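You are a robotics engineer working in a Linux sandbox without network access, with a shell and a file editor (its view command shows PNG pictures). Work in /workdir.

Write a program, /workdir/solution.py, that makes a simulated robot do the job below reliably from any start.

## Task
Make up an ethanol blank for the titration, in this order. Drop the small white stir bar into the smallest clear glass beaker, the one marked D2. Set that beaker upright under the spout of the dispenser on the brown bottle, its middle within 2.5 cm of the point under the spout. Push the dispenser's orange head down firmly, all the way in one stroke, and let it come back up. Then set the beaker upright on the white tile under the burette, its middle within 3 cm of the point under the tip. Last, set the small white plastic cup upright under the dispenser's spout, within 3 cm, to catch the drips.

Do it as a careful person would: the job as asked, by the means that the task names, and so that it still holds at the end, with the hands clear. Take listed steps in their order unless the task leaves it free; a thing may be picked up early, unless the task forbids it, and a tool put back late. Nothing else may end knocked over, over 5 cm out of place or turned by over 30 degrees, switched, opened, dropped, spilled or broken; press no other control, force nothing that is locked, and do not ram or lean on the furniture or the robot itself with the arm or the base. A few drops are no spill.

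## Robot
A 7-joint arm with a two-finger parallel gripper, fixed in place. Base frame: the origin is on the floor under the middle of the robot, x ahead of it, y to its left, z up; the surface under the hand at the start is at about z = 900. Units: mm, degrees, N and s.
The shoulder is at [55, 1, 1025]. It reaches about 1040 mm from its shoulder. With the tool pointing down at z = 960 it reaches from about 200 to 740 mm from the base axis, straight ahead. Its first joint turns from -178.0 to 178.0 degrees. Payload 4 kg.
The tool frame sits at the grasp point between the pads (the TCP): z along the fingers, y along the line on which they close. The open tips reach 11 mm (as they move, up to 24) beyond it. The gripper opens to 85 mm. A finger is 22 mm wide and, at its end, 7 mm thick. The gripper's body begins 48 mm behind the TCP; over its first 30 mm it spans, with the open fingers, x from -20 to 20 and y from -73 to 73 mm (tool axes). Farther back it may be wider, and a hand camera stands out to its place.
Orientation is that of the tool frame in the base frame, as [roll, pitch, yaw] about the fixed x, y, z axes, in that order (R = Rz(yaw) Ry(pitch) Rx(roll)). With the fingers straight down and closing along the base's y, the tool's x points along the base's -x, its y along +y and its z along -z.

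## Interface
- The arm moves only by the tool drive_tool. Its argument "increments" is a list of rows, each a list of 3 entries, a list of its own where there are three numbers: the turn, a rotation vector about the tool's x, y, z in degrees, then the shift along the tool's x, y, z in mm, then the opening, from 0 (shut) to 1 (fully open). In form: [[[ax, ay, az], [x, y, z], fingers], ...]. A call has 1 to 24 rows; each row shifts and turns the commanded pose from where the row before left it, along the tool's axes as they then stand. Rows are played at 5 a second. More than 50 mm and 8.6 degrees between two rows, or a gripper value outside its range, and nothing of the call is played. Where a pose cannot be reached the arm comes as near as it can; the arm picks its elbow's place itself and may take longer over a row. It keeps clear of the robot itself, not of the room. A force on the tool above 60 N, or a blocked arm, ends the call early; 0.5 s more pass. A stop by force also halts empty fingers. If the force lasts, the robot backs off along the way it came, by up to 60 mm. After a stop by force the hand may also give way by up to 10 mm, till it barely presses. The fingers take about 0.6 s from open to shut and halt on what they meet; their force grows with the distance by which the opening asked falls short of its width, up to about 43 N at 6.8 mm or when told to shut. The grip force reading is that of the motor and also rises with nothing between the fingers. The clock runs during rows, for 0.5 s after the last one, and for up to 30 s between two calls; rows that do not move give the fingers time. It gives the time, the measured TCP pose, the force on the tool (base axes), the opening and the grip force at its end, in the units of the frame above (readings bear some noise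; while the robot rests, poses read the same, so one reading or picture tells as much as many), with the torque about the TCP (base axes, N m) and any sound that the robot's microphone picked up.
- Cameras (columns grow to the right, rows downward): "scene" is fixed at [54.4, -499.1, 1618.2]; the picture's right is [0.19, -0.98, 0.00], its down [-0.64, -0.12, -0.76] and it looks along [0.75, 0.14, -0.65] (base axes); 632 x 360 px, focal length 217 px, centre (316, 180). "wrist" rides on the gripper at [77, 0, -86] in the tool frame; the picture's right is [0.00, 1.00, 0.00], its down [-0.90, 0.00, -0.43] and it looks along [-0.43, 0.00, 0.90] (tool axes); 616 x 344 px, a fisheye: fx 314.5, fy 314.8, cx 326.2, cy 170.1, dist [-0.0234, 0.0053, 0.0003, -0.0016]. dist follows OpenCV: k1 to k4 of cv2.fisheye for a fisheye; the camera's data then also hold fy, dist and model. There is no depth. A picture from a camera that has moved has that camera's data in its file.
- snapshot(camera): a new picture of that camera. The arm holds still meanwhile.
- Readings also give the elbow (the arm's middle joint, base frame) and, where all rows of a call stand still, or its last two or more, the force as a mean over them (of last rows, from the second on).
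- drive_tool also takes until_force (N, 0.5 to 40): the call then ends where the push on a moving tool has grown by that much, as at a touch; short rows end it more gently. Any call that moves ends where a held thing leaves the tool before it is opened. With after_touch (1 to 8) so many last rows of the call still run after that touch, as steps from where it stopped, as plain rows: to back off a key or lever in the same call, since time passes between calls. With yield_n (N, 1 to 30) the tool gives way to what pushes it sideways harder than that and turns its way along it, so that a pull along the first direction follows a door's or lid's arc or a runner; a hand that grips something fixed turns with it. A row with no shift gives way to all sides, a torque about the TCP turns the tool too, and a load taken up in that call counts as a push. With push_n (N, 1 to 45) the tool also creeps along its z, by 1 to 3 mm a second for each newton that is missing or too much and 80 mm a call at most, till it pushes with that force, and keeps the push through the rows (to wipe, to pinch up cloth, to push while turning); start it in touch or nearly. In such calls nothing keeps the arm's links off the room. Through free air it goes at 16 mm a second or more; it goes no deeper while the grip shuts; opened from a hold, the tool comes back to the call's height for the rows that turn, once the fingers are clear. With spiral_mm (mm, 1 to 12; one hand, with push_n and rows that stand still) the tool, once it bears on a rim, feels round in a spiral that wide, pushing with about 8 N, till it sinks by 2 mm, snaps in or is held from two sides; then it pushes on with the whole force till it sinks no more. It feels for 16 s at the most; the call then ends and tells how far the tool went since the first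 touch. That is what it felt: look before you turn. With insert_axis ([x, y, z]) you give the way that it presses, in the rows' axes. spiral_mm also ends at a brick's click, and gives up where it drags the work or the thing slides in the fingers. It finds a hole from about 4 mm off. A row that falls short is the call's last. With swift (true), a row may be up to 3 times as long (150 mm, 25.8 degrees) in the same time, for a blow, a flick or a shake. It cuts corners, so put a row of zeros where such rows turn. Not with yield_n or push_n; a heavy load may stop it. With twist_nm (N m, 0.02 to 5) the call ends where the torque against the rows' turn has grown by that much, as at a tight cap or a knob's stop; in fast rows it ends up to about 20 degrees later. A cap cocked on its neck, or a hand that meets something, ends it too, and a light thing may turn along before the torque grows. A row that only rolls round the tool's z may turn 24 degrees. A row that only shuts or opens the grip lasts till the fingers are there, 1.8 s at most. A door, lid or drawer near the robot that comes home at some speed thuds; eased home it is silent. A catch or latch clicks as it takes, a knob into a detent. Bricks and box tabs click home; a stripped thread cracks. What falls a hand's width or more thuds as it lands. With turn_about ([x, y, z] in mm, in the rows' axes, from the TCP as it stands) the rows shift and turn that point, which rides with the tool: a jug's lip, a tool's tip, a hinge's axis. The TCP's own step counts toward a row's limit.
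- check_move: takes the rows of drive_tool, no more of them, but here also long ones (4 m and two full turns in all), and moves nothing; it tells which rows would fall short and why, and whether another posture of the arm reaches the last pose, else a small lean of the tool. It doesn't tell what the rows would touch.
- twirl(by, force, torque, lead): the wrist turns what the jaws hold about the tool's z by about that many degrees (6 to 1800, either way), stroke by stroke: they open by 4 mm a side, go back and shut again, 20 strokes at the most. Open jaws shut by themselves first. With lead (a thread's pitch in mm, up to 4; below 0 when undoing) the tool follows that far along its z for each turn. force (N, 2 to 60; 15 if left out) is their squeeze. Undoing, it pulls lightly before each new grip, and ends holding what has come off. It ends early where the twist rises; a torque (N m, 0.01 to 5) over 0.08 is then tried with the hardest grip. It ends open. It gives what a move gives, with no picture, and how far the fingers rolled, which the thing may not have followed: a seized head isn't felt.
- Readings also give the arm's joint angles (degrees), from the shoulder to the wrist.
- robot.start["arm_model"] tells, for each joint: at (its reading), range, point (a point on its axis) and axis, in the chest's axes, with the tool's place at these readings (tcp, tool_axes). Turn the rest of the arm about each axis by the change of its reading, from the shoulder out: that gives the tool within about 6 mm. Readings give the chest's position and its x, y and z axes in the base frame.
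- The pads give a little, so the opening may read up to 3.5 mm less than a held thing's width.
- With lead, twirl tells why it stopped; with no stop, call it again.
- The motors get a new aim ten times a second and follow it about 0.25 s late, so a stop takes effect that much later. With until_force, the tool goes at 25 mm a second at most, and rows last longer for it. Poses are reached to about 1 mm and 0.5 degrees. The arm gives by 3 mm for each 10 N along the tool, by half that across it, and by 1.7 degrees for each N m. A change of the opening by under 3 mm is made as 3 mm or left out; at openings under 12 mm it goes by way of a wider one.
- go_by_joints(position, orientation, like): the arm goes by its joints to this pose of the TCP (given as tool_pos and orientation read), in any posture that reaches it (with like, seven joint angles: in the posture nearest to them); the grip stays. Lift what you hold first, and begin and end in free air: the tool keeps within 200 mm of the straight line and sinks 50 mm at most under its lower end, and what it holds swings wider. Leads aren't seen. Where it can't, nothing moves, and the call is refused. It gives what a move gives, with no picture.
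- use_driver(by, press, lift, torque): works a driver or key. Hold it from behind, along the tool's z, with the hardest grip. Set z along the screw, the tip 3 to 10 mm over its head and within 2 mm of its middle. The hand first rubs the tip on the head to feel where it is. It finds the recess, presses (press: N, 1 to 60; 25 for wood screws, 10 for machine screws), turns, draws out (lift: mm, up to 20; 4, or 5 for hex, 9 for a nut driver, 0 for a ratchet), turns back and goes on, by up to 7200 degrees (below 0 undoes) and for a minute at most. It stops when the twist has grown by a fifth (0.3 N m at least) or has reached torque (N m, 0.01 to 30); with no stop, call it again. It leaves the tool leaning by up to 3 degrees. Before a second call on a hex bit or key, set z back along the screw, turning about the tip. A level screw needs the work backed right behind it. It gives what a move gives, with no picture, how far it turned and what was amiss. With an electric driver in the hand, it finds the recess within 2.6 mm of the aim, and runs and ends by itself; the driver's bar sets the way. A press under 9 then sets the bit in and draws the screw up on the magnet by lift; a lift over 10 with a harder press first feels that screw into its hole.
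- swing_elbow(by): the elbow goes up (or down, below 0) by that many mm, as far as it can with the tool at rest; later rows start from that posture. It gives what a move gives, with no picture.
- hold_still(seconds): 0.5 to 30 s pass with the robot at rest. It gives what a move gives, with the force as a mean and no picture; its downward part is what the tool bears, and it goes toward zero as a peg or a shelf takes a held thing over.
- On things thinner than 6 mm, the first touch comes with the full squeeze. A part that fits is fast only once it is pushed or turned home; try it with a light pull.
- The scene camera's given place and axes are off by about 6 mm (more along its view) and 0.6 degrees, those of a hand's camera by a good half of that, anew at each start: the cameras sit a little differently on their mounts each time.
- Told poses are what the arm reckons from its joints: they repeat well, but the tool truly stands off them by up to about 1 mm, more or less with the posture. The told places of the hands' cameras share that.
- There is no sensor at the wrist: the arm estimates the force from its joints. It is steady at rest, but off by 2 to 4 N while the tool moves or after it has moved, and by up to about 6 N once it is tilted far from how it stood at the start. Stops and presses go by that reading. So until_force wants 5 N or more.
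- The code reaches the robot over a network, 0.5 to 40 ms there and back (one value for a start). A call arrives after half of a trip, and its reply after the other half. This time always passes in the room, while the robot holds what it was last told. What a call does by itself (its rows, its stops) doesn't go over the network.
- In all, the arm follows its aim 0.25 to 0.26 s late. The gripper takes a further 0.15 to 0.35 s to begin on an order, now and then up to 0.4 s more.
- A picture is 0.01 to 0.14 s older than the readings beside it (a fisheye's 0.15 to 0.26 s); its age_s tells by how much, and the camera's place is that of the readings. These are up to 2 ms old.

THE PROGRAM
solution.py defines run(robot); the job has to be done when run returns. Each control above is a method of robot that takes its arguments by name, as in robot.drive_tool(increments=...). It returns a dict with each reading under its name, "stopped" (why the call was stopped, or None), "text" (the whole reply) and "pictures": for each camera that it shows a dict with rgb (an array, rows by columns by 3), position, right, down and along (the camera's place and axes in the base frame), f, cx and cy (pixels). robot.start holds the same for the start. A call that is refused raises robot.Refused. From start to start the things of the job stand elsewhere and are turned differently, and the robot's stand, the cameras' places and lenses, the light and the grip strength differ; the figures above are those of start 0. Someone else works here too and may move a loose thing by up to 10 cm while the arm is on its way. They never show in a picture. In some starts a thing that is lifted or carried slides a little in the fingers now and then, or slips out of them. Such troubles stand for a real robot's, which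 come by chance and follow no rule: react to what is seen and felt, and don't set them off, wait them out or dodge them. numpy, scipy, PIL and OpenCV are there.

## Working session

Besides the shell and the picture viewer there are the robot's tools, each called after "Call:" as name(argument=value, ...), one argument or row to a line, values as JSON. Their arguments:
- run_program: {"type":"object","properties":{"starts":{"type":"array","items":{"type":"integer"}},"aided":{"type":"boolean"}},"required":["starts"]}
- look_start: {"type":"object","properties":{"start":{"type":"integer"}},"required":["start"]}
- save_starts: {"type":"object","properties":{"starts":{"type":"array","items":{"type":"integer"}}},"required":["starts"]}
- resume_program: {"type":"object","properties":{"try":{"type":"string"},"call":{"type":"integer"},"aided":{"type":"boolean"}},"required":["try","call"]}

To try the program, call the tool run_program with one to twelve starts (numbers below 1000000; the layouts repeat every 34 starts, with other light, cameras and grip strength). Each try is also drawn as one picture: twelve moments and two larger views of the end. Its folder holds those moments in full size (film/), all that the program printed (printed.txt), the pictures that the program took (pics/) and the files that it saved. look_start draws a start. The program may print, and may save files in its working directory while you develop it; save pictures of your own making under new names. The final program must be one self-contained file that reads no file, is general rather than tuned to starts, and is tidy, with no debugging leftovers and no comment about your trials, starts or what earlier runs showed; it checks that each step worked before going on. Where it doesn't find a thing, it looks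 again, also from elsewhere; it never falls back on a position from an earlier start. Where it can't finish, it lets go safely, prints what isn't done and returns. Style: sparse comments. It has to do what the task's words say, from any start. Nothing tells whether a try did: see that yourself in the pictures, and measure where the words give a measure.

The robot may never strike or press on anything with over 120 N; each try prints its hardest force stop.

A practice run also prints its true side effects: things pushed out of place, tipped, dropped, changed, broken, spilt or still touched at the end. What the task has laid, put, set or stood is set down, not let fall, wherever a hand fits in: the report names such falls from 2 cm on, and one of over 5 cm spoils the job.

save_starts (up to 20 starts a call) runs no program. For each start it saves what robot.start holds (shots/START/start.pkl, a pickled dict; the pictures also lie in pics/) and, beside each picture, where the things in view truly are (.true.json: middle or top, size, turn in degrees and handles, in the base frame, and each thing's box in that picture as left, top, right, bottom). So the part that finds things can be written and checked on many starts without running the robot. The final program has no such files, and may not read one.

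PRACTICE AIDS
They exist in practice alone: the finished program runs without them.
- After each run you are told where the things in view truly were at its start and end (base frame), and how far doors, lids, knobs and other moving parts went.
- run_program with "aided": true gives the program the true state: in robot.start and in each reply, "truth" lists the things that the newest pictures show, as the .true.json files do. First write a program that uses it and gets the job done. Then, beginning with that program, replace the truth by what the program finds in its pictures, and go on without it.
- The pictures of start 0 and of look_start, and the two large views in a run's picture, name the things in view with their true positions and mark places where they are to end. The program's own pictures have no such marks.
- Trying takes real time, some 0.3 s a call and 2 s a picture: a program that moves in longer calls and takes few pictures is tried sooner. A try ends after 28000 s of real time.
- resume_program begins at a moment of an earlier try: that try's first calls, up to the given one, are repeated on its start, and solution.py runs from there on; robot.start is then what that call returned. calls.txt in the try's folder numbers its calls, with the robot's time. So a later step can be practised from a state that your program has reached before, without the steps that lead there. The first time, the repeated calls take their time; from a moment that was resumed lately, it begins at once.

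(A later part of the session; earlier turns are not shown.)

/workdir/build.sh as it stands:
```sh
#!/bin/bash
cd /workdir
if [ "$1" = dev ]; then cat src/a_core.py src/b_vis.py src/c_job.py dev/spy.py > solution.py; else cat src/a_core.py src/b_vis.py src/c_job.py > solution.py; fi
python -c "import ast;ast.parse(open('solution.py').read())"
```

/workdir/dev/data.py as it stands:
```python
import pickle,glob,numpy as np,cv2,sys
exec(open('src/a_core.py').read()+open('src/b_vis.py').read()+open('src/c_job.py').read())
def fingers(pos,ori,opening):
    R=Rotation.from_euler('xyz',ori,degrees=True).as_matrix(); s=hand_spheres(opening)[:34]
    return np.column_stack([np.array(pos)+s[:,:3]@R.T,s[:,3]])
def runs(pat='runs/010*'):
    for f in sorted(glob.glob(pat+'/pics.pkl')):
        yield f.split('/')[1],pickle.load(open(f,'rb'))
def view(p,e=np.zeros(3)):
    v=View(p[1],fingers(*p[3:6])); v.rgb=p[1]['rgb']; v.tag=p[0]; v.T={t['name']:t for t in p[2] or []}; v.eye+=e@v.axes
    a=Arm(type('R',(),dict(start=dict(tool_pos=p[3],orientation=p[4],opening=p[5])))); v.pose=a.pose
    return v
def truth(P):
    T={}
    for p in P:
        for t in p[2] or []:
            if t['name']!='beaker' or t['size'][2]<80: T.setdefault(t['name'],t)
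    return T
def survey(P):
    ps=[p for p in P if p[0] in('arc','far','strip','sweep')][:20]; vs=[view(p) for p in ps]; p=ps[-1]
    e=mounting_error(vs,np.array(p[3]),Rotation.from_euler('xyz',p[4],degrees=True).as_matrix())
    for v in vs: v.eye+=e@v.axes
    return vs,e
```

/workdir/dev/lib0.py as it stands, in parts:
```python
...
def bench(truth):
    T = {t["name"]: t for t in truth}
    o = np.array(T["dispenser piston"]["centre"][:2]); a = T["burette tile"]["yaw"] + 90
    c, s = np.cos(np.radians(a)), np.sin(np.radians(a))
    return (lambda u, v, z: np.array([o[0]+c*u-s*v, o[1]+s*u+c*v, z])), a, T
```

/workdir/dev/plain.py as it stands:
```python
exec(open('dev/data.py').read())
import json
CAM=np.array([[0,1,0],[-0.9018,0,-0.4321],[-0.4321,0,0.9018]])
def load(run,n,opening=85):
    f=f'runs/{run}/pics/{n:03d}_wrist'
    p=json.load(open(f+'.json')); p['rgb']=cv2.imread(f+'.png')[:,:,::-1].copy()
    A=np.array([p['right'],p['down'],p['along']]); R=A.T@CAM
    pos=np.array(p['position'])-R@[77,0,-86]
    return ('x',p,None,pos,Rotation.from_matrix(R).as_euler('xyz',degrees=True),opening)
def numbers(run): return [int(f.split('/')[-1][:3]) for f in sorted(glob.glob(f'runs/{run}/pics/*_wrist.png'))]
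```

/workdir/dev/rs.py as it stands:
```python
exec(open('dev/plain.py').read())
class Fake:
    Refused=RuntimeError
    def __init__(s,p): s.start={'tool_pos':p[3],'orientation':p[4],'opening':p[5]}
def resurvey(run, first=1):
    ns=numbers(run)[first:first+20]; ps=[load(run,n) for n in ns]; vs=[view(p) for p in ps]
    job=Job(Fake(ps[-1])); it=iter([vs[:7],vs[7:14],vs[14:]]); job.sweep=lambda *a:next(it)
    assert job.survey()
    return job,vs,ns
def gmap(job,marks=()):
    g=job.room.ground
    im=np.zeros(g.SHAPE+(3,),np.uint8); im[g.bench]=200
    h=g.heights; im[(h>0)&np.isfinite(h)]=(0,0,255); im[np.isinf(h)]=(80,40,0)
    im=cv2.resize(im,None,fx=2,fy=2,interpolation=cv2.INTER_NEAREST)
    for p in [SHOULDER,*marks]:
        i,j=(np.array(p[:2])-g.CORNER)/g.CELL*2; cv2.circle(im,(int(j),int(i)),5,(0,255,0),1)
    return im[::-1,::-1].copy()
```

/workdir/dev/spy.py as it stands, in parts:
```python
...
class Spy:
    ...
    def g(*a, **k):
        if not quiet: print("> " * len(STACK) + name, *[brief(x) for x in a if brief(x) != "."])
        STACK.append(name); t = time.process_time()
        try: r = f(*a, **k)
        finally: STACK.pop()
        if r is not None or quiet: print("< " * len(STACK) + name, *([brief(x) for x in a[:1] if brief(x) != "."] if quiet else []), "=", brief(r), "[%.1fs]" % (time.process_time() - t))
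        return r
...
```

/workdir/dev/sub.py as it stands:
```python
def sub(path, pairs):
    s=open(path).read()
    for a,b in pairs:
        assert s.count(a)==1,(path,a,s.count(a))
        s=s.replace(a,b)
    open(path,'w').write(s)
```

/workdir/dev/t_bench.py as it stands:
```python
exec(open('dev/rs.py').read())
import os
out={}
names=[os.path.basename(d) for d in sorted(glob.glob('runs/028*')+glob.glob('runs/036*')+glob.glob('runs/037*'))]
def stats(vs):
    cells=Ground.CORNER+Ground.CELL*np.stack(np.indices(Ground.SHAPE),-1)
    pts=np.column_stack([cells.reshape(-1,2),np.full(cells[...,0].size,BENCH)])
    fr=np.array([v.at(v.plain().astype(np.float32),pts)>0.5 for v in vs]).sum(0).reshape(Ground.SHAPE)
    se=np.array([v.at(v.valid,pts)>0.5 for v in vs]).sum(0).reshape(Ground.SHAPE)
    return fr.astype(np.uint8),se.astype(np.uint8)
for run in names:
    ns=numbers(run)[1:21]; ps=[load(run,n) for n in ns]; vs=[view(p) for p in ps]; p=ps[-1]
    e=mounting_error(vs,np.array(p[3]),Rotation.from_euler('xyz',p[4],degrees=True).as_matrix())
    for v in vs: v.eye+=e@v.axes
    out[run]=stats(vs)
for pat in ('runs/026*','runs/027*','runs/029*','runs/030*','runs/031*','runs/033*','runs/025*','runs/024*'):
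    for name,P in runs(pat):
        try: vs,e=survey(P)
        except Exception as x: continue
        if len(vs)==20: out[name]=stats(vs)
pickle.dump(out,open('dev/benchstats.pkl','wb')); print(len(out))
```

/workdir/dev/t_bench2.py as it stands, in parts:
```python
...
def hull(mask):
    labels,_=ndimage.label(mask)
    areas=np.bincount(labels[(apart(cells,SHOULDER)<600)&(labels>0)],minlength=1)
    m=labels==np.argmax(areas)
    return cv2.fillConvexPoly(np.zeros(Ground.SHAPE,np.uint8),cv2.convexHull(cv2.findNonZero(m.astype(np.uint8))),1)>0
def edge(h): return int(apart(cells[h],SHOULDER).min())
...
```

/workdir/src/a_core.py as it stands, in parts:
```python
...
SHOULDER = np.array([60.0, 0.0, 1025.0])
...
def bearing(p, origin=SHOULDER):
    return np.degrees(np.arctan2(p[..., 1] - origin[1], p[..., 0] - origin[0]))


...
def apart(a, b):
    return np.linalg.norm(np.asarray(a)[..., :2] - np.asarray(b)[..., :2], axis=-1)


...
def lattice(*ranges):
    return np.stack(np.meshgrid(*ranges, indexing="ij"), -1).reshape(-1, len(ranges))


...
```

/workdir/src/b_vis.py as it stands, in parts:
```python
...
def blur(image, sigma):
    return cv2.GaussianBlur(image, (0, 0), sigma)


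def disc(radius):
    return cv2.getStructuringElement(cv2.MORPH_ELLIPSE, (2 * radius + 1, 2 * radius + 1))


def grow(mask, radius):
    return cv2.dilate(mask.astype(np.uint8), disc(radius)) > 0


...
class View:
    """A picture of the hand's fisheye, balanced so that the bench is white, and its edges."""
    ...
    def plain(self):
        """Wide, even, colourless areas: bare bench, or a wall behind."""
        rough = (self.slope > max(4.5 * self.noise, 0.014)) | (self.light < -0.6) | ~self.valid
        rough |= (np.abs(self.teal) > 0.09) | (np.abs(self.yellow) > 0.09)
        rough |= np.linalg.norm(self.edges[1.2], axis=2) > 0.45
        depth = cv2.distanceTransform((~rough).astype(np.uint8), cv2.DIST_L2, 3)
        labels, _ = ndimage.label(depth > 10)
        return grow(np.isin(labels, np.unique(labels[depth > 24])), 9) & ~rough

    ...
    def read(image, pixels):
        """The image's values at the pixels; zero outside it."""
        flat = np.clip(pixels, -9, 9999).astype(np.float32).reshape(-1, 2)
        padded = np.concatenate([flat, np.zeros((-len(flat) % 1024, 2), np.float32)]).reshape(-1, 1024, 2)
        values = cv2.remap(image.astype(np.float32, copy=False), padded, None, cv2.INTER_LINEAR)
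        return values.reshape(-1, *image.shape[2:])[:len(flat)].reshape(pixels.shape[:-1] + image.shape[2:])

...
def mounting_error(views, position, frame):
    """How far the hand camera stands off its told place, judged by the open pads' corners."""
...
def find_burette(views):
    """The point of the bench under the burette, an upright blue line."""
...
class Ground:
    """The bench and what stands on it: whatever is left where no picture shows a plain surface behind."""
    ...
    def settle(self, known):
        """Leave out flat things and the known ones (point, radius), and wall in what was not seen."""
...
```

View /workdir/dev/m.png

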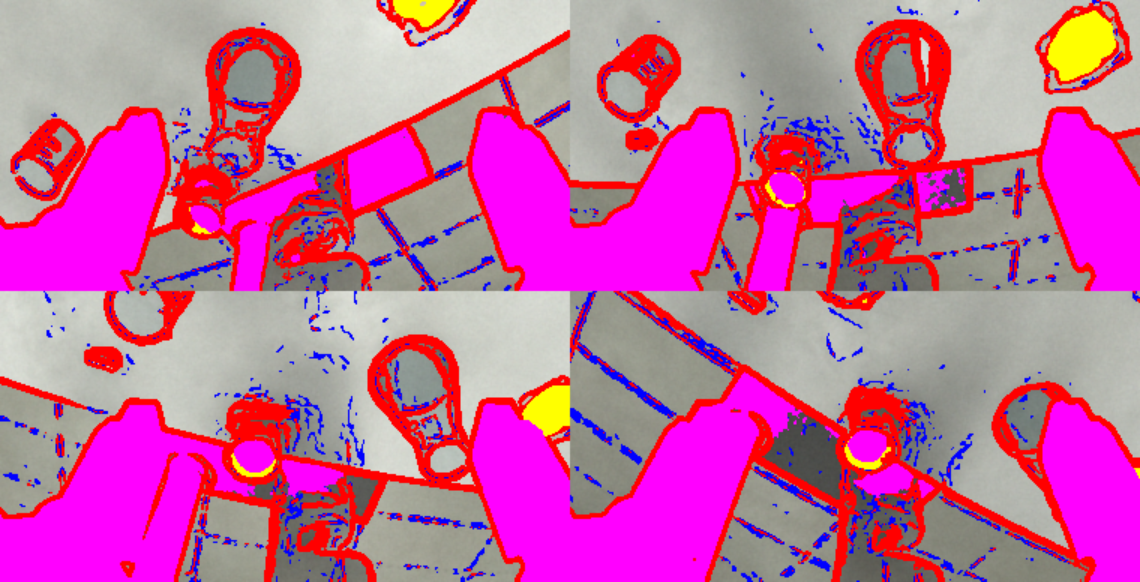

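```bash
cd /workdir && cat > dev/t_ph.py <<'E'
exec(open('dev/rs.py').read())
import os,sys
cv2.setNumThreads(1)
part=int(sys.argv[1])
L={}
for pat in ('runs/024*','runs/025*','runs/026*','runs/027*','runs/029*','runs/030*'):
    for name,P in runs(pat):
        T=truth(P[:20])
        if 'sample cup' in T and 'beaker' in T and 'stir bar' in T: L.setdefault(int(name.split('start')[1])%34,T)
old=View.plain
def variant(k):
    def plain(self):
        rough = (self.slope > max(4.5 * self.noise, 0.014)) | (self.light < -0.6) | ~self.valid
        rough |= (np.abs(self.teal) > 0.09) | (np.abs(self.yellow) > 0.09)
        peaks = cv2.morphologyEx(blur(self.slope,1.0), cv2.MORPH_TOPHAT, disc(4))
        rough |= (np.linalg.norm(self.edges[1.2], axis=2) > 0.45) & (peaks > k*self.noise)
        depth = cv2.distanceTransform((~rough).astype(np.uint8), cv2.DIST_L2, 3)
        labels, _ = ndimage.label(depth > 10)
        return grow(np.isin(labels, np.unique(labels[depth > 24])), 9) & ~rough
    return plain
jobs=[('u',os.path.basename(d)) for d in sorted(glob.glob('runs/028*')+glob.glob('runs/036*')+glob.glob('runs/037*'))]
jobs+=[('a',os.path.basename(d)) for p in ('024','025','026','027','038') for d in sorted(glob.glob(f'runs/{p}*'))]
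out={}
for kind,run in jobs[part::2]:
    lay=int(run.split('start')[1])%34
    if lay not in L: continue
    if kind=='u': ps=[load(run,n) for n in numbers(run)[1:21]]
    else:
        try: ps=[p for p in pickle.load(open(f'runs/{run}/pics.pkl','rb')) if p[0]=='sweep'][:20]
        except Exception: continue
    if len(ps)<20: continue
    vs=[view(p) for p in ps]; p=ps[-1]
    e=mounting_error(vs,np.array(p[3]),Rotation.from_euler('xyz',p[4],degrees=True).as_matrix())
    for v in vs: v.eye+=e@v.axes
    T=L[lay]; res=[]
    head=np.array(T['dispenser piston']['centre']); tile=find_burette(vs[14:])
    for f in (old,variant(1.0),variant(1.5)):
        View.plain=f; g=Ground(vs)
        g.settle([(head,110),(tile,60),(T['beaker']['centre'],38),(T['sample cup']['centre'],38)])
        res.append(np.where(np.isinf(g.heights),-1,g.heights).astype(np.int16))
    out[run]=(res,{k:(t['centre'],t['size']) for k,t in T.items()})
pickle.dump(out,open(f'dev/ph{part}.pkl','wb'))
E
(OMP_NUM_THREADS=1 python dev/t_ph.py 0 &  OMP_NUM_THREADS=1 python dev/t_ph.py 1; wait)
cat > dev/t_ph2.py <<'E'
exec(open('dev/data.py').read())
S={**pickle.load(open('dev/ph0.pkl','rb')),**pickle.load(open('dev/ph1.pkl','rb'))}
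cells=Ground.CORNER+Ground.CELL*np.stack(np.indices(Ground.SHAPE),-1)
cov=[];ph=[]
for run,(res,T) in sorted(S.items()):
    fl=T['conical flask'][0]; cy=T['measuring cylinder'][0]
    row=[];pr=[]
    for h in res:
        row.append([(h[apart(cells,fl)<36]>=30).mean(),(h[apart(cells,fl)<15]>=130).mean(),(h[apart(cells,cy)<12]>=180).mean()])
        pr.append(int(((h>0)&(apart(cells,SHOULDER)<400)&(apart(cells,fl)>70)&(apart(cells,cy)>70)&(bearing(cells)>bearing(np.array(fl))-25)).sum()))
    cov.append(row);ph.append(pr)
    if max(pr)>10 or np.min(row)<0.8: print(run,int(run.split('start')[1])%34,pr,np.round(row,1).tolist())
print(len(S),np.mean(cov,0).round(3),np.min(cov,0).round(2),(np.array(ph)>10).sum(0))
E
python dev/t_ph2.py
```

```text
Traceback (most recent call last):
  File "/workdir/dev/t_ph.py", line 41, in <module>
    out[run]=(res,{k:(t['centre'],t['size']) for k,t in T.items()})
                      ~^^^^^^^^^^
KeyError: 'centre'
Traceback (most recent call last):
  File "/workdir/dev/t_ph.py", line 41, in <module>
    out[run]=(res,{k:(t['centre'],t['size']) for k,t in T.items()})
                      ~^^^^^^^^^^
KeyError: 'centre'
Traceback (most recent call last):
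  File "/workdir/dev/t_ph2.py", line 2, in <module>
    S={**pickle.load(open('dev/ph0.pkl','rb')),**pickle.load(open('dev/ph1.pkl','rb'))}
                     ~~~~^^^^^^^^^^^^^^^^^^^^
FileNotFoundError: [Errno 2] No such file or directory: 'dev/ph0.pkl'
```

```bash
cd /workdir && sed -i "s/for k,t in T.items()})/for k,t in T.items() if 'centre' in t and 'size' in t})/" dev/t_ph.py && (OMP_NUM_THREADS=1 python dev/t_ph.py 0 &  OMP_NUM_THREADS=1 python dev/t_ph.py 1; wait); python dev/t_ph2.py
```

```text
024_start64 30 [17, 0, 0] [[1.0, 1.0, 1.0], [1.0, 1.0, 1.0], [1.0, 1.0, 1.0]]
024_start65 31 [102, 85, 0] [[1.0, 1.0, 1.0], [1.0, 1.0, 1.0], [1.0, 1.0, 1.0]]
024_start67 33 [216, 159, 0] [[1.0, 1.0, 1.0], [1.0, 1.0, 1.0], [1.0, 1.0, 1.0]]
024_start68 0 [43, 43, 43] [[1.0, 1.0, 1.0], [1.0, 1.0, 1.0], [1.0, 1.0, 1.0]]
025_start72 4 [50, 50, 50] [[1.0, 1.0, 1.0], [1.0, 1.0, 1.0], [1.0, 1.0, 1.0]]
025_start74 6 [47, 47, 45] [[1.0, 1.0, 1.0], [1.0, 1.0, 1.0], [1.0, 1.0, 1.0]]
025_start76 8 [32, 0, 0] [[1.0, 1.0, 1.0], [1.0, 1.0, 1.0], [1.0, 1.0, 1.0]]
025_start79 11 [164, 37, 0] [[1.0, 1.0, 1.0], [1.0, 1.0, 1.0], [1.0, 1.0, 1.0]]
025_start80 12 [40, 40, 40] [[1.0, 1.0, 1.0], [1.0, 1.0, 1.0], [1.0, 1.0, 1.0]]
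025_start81 13 [46, 46, 46] [[1.0, 1.0, 1.0], [1.0, 1.0, 1.0], [1.0, 1.0, 1.0]]
025_start82 14 [78, 0, 0] [[1.0, 1.0, 1.0], [1.0, 1.0, 1.0], [1.0, 1.0, 1.0]]
026_start90 22 [17, 17, 0] [[1.0, 1.0, 1.0], [1.0, 1.0, 1.0], [1.0, 1.0, 1.0]]
027_start98 30 [92, 0, 0] [[1.0, 1.0, 1.0], [1.0, 1.0, 1.0], [1.0, 1.0, 1.0]]
027_start99 31 [113, 96, 0] [[1.0, 1.0, 1.0], [1.0, 1.0, 1.0], [1.0, 1.0, 1.0]]
028_start200 30 [47, 0, 0] [[1.0, 1.0, 1.0], [1.0, 1.0, 1.0], [1.0, 1.0, 1.0]]
028_start201 31 [82, 0, 0] [[1.0, 1.0, 1.0], [1.0, 1.0, 1.0], [1.0, 1.0, 1.0]]
028_start203 33 [93, 0, 0] [[1.0, 1.0, 1.0], [1.0, 1.0, 1.0], [1.0, 1.0, 1.0]]
028_start204 0 [44, 44, 43] [[1.0, 1.0, 1.0], [1.0, 1.0, 1.0], [1.0, 1.0, 1.0]]
028_start210 6 [40, 40, 40] [[1.0, 1.0, 1.0], [1.0, 1.0, 1.0], [1.0, 1.0, 1.0]]
036_start501 25 [44, 44, 44] [[1.0, 1.0, 1.0], [1.0, 1.0, 1.0], [1.0, 1.0, 1.0]]
036_start503 27 [26, 0, 0] [[1.0, 1.0, 1.0], [1.0, 1.0, 1.0], [1.0, 1.0, 1.0]]
036_start509 33 [31, 0, 0] [[1.0, 1.0, 1.0], [1.0, 1.0, 1.0], [1.0, 1.0, 1.0]]
036_start510 0 [42, 42, 42] [[1.0, 1.0, 1.0], [1.0, 1.0, 1.0], [1.0, 1.0, 1.0]]
037_start514 4 [52, 52, 51] [[1.0, 1.0, 1.0], [1.0, 1.0, 1.0], [1.0, 1.0, 1.0]]
037_start520 10 [49, 49, 49] [[1.0, 1.0, 1.0], [1.0, 1.0, 1.0], [1.0, 1.0, 1.0]]
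037_start521 11 [135, 95, 0] [[1.0, 1.0, 1.0], [1.0, 1.0, 1.0], [1.0, 1.0, 1.0]]
037_start522 12 [44, 44, 44] [[1.0, 1.0, 1.0], [1.0, 1.0, 1.0], [1.0, 1.0, 1.0]]
037_start523 13 [53, 53, 52] [[1.0, 1.0, 1.0], [1.0, 1.0, 1.0], [1.0, 1.0, 1.0]]
038_start521 11 [132, 78, 0] [[1.0, 1.0, 1.0], [1.0, 1.0, 1.0], [1.0, 1.0, 1.0]]
038_start555 11 [172, 36, 0] [[1.0, 1.0, 1.0], [1.0, 1.0, 1.0], [1.0, 1.0, 1.0]]
038_start574 30 [17, 0, 0] [[1.0, 1.0, 1.0], [1.0, 1.0, 1.0], [1.0, 1.0, 1.0]]
82 [[1. 1. 1.]
 [1. 1. 1.]
 [1. 1. 1.]] [[1. 1. 1.]
 [1. 1. 1.]
 [1. 1. 1.]] [31 21 13]
```

```bash
cd /workdir && cat > dev/t_ph3.py <<'E'
exec(open('dev/data.py').read())
S={**pickle.load(open('dev/ph0.pkl','rb')),**pickle.load(open('dev/ph1.pkl','rb'))}
cells=Ground.CORNER+Ground.CELL*np.stack(np.indices(Ground.SHAPE),-1)
from collections import defaultdict
C=defaultdict(list)
# in the bench's own frame: origin tile-independent (flask), x outward
acc=np.zeros((3,240,320)); n=0
for run,(res,T) in S.items():
    fl=np.array(T['conical flask'][0][:2]); cy=np.array(T['measuring cylinder'][0][:2])
    ang=np.degrees(np.arctan2(*(cy-fl)[::-1]))-np.degrees(np.arctan2(440,140))
    g=lattice(np.arange(240)*5.-250,np.arange(320)*5.-900); a=np.radians(ang)
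    w=fl+g@np.array([[np.cos(a),np.sin(a)],[-np.sin(a),np.cos(a)]])
    idx=((w-Ground.CORNER)/5).T
    o,nw=[ndimage.map_coordinates(h,idx,order=0,cval=-1).reshape(240,320) for h in (res[0],res[2])]
    acc[0]+=o>60; acc[1]+=nw>60; acc[2]+=(o>=100)&(nw>=0)&(nw<50); n+=1
    for k,(c,s) in T.items():
        if s[2]>90 and k not in('beaker',) and apart(c,SHOULDER)<800:
            m=apart(cells,c)<0.35*min(s[:2])
            if m.any(): C[k].append([np.mean((h[m]<0)|(h[m]>=0.6*(c[2]+s[2]/2-900))) for h in (res[0],res[2])])
for k,v in C.items(): print(k,len(v),np.mean(v,0).round(2),np.min(v,0).round(2))
im=np.dstack([acc[1]/n*255,acc[0]/n*255,np.clip(acc[2]/n*255*6,0,255)]).astype(np.uint8)[::-1,::-1]
cv2.imwrite('dev/m.png',cv2.resize(im,None,fx=3,fy=3,interpolation=cv2.INTER_NEAREST))
E
python dev/t_ph3.py
```

```text
conical flask 82 [0.96 0.95] [0.87 0.87]
spray bottle 8 [0.58 0.99] [0.02 0.98]
bottle-top dispenser 81 [0. 0.] [0. 0.]
measuring cylinder 82 [0.85 0.79] [0.64 0.59]
media bottle 61 [1. 1.] [1. 1.]
```

View /workdir/dev/m.png

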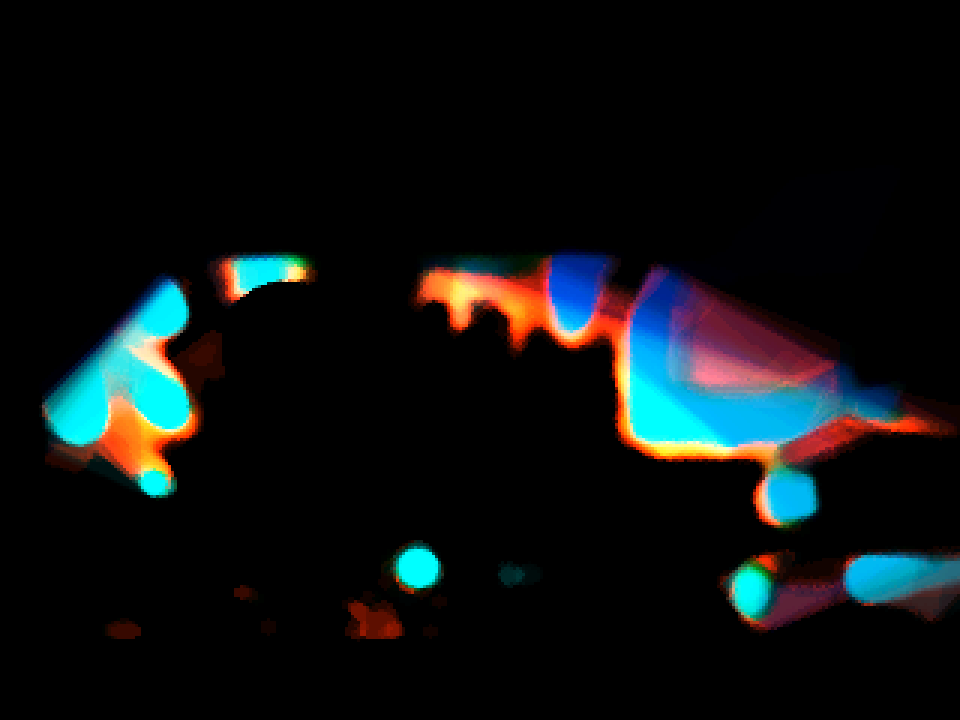

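```bash
cd /workdir && python - <<'E'
import sys; sys.path.insert(0,'dev')
from sub import sub
sub('src/b_vis.py', [
('''        rough |= np.linalg.norm(self.edges[1.2], axis=2) > 0.45
''','''        crisp = cv2.morphologyEx(blur(self.slope, 1), cv2.MORPH_TOPHAT, disc(4)) > 1.5 * self.noise
        rough |= crisp & (np.linalg.norm(self.edges[1.2], axis=2) > 0.45)
'''),
('''        """Wide, even, colourless areas: bare bench, or a wall behind."""
''','''        """Wide, even, colourless areas, soft shadows included: bare bench, or a wall behind."""
'''),
])
E
python - <<'E'
exec(open('dev/rs.py').read())
for run in ('037_start521','037_start517','028_start208','037_start513','036_start509','028_start211'):
    job,vs,ns=resurvey(run); g=job.room.ground
    print(run,int(apart(g.cells[g.bench],SHOULDER).min()),g.bench.sum())
E
./build.sh; awk 'length>120' solution.py
```

```text
037_start521 75 37039
037_start517 120 39590
028_start208 184 32565
037_start513 141 35583
036_start509 75 34558
028_start211 125 40361
```

```bash
cd /workdir && python dev/t_bench.py && cat > dev/t_bench3.py <<'E'
src=open('dev/t_bench2.py').read()
exec(src[:src.index("rules=")])
def H(m): return cv2.fillConvexPoly(np.zeros(Ground.SHAPE,np.uint8),cv2.convexHull(cv2.findNonZero(m.astype(np.uint8))),1)>0
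from collections import defaultdict
E=defaultdict(list);leaks=0
for name,(f,s) in S.items():
    f=f.astype(int);s=s.astype(int)
    old=hull(f>0); sure=hull(f>0.4*s)
    floor=H(sure|(apart(cells,SHOULDER)<400))&~grow(sure,2)
    new=hull((f>0)&~floor); leaks+=edge(old)<60
    E[int(name.split('start')[1])%34].append((edge(new),edge(sure)))
print(leaks,{k:(min(a for a,b in v),max(b for a,b in v)) for k,v in sorted(E.items())})
E
python dev/t_bench3.py
```

```text
105
2 {0: (190, 194), 1: (75, 80), 2: (175, 180), 3: (141, 145), 4: (184, 194), 5: (190, 194), 6: (141, 145), 7: (120, 130), 8: (141, 145), 9: (141, 145), 10: (141, 145), 11: (75, 80), 12: (190, 197), 13: (141, 145), 14: (141, 145), 15: (141, 145), 16: (190, 194), 17: (141, 141), 18: (141, 145), 19: (190, 194), 20: (141, 145), 21: (125, 130), 22: (120, 125), 23: (125, 130), 24: (120, 130), 25: (190, 197), 26: (175, 180), 27: (75, 80), 28: (125, 130), 29: (137, 145), 30: (70, 80), 31: (175, 180), 32: (175, 180), 33: (75, 80)}
```

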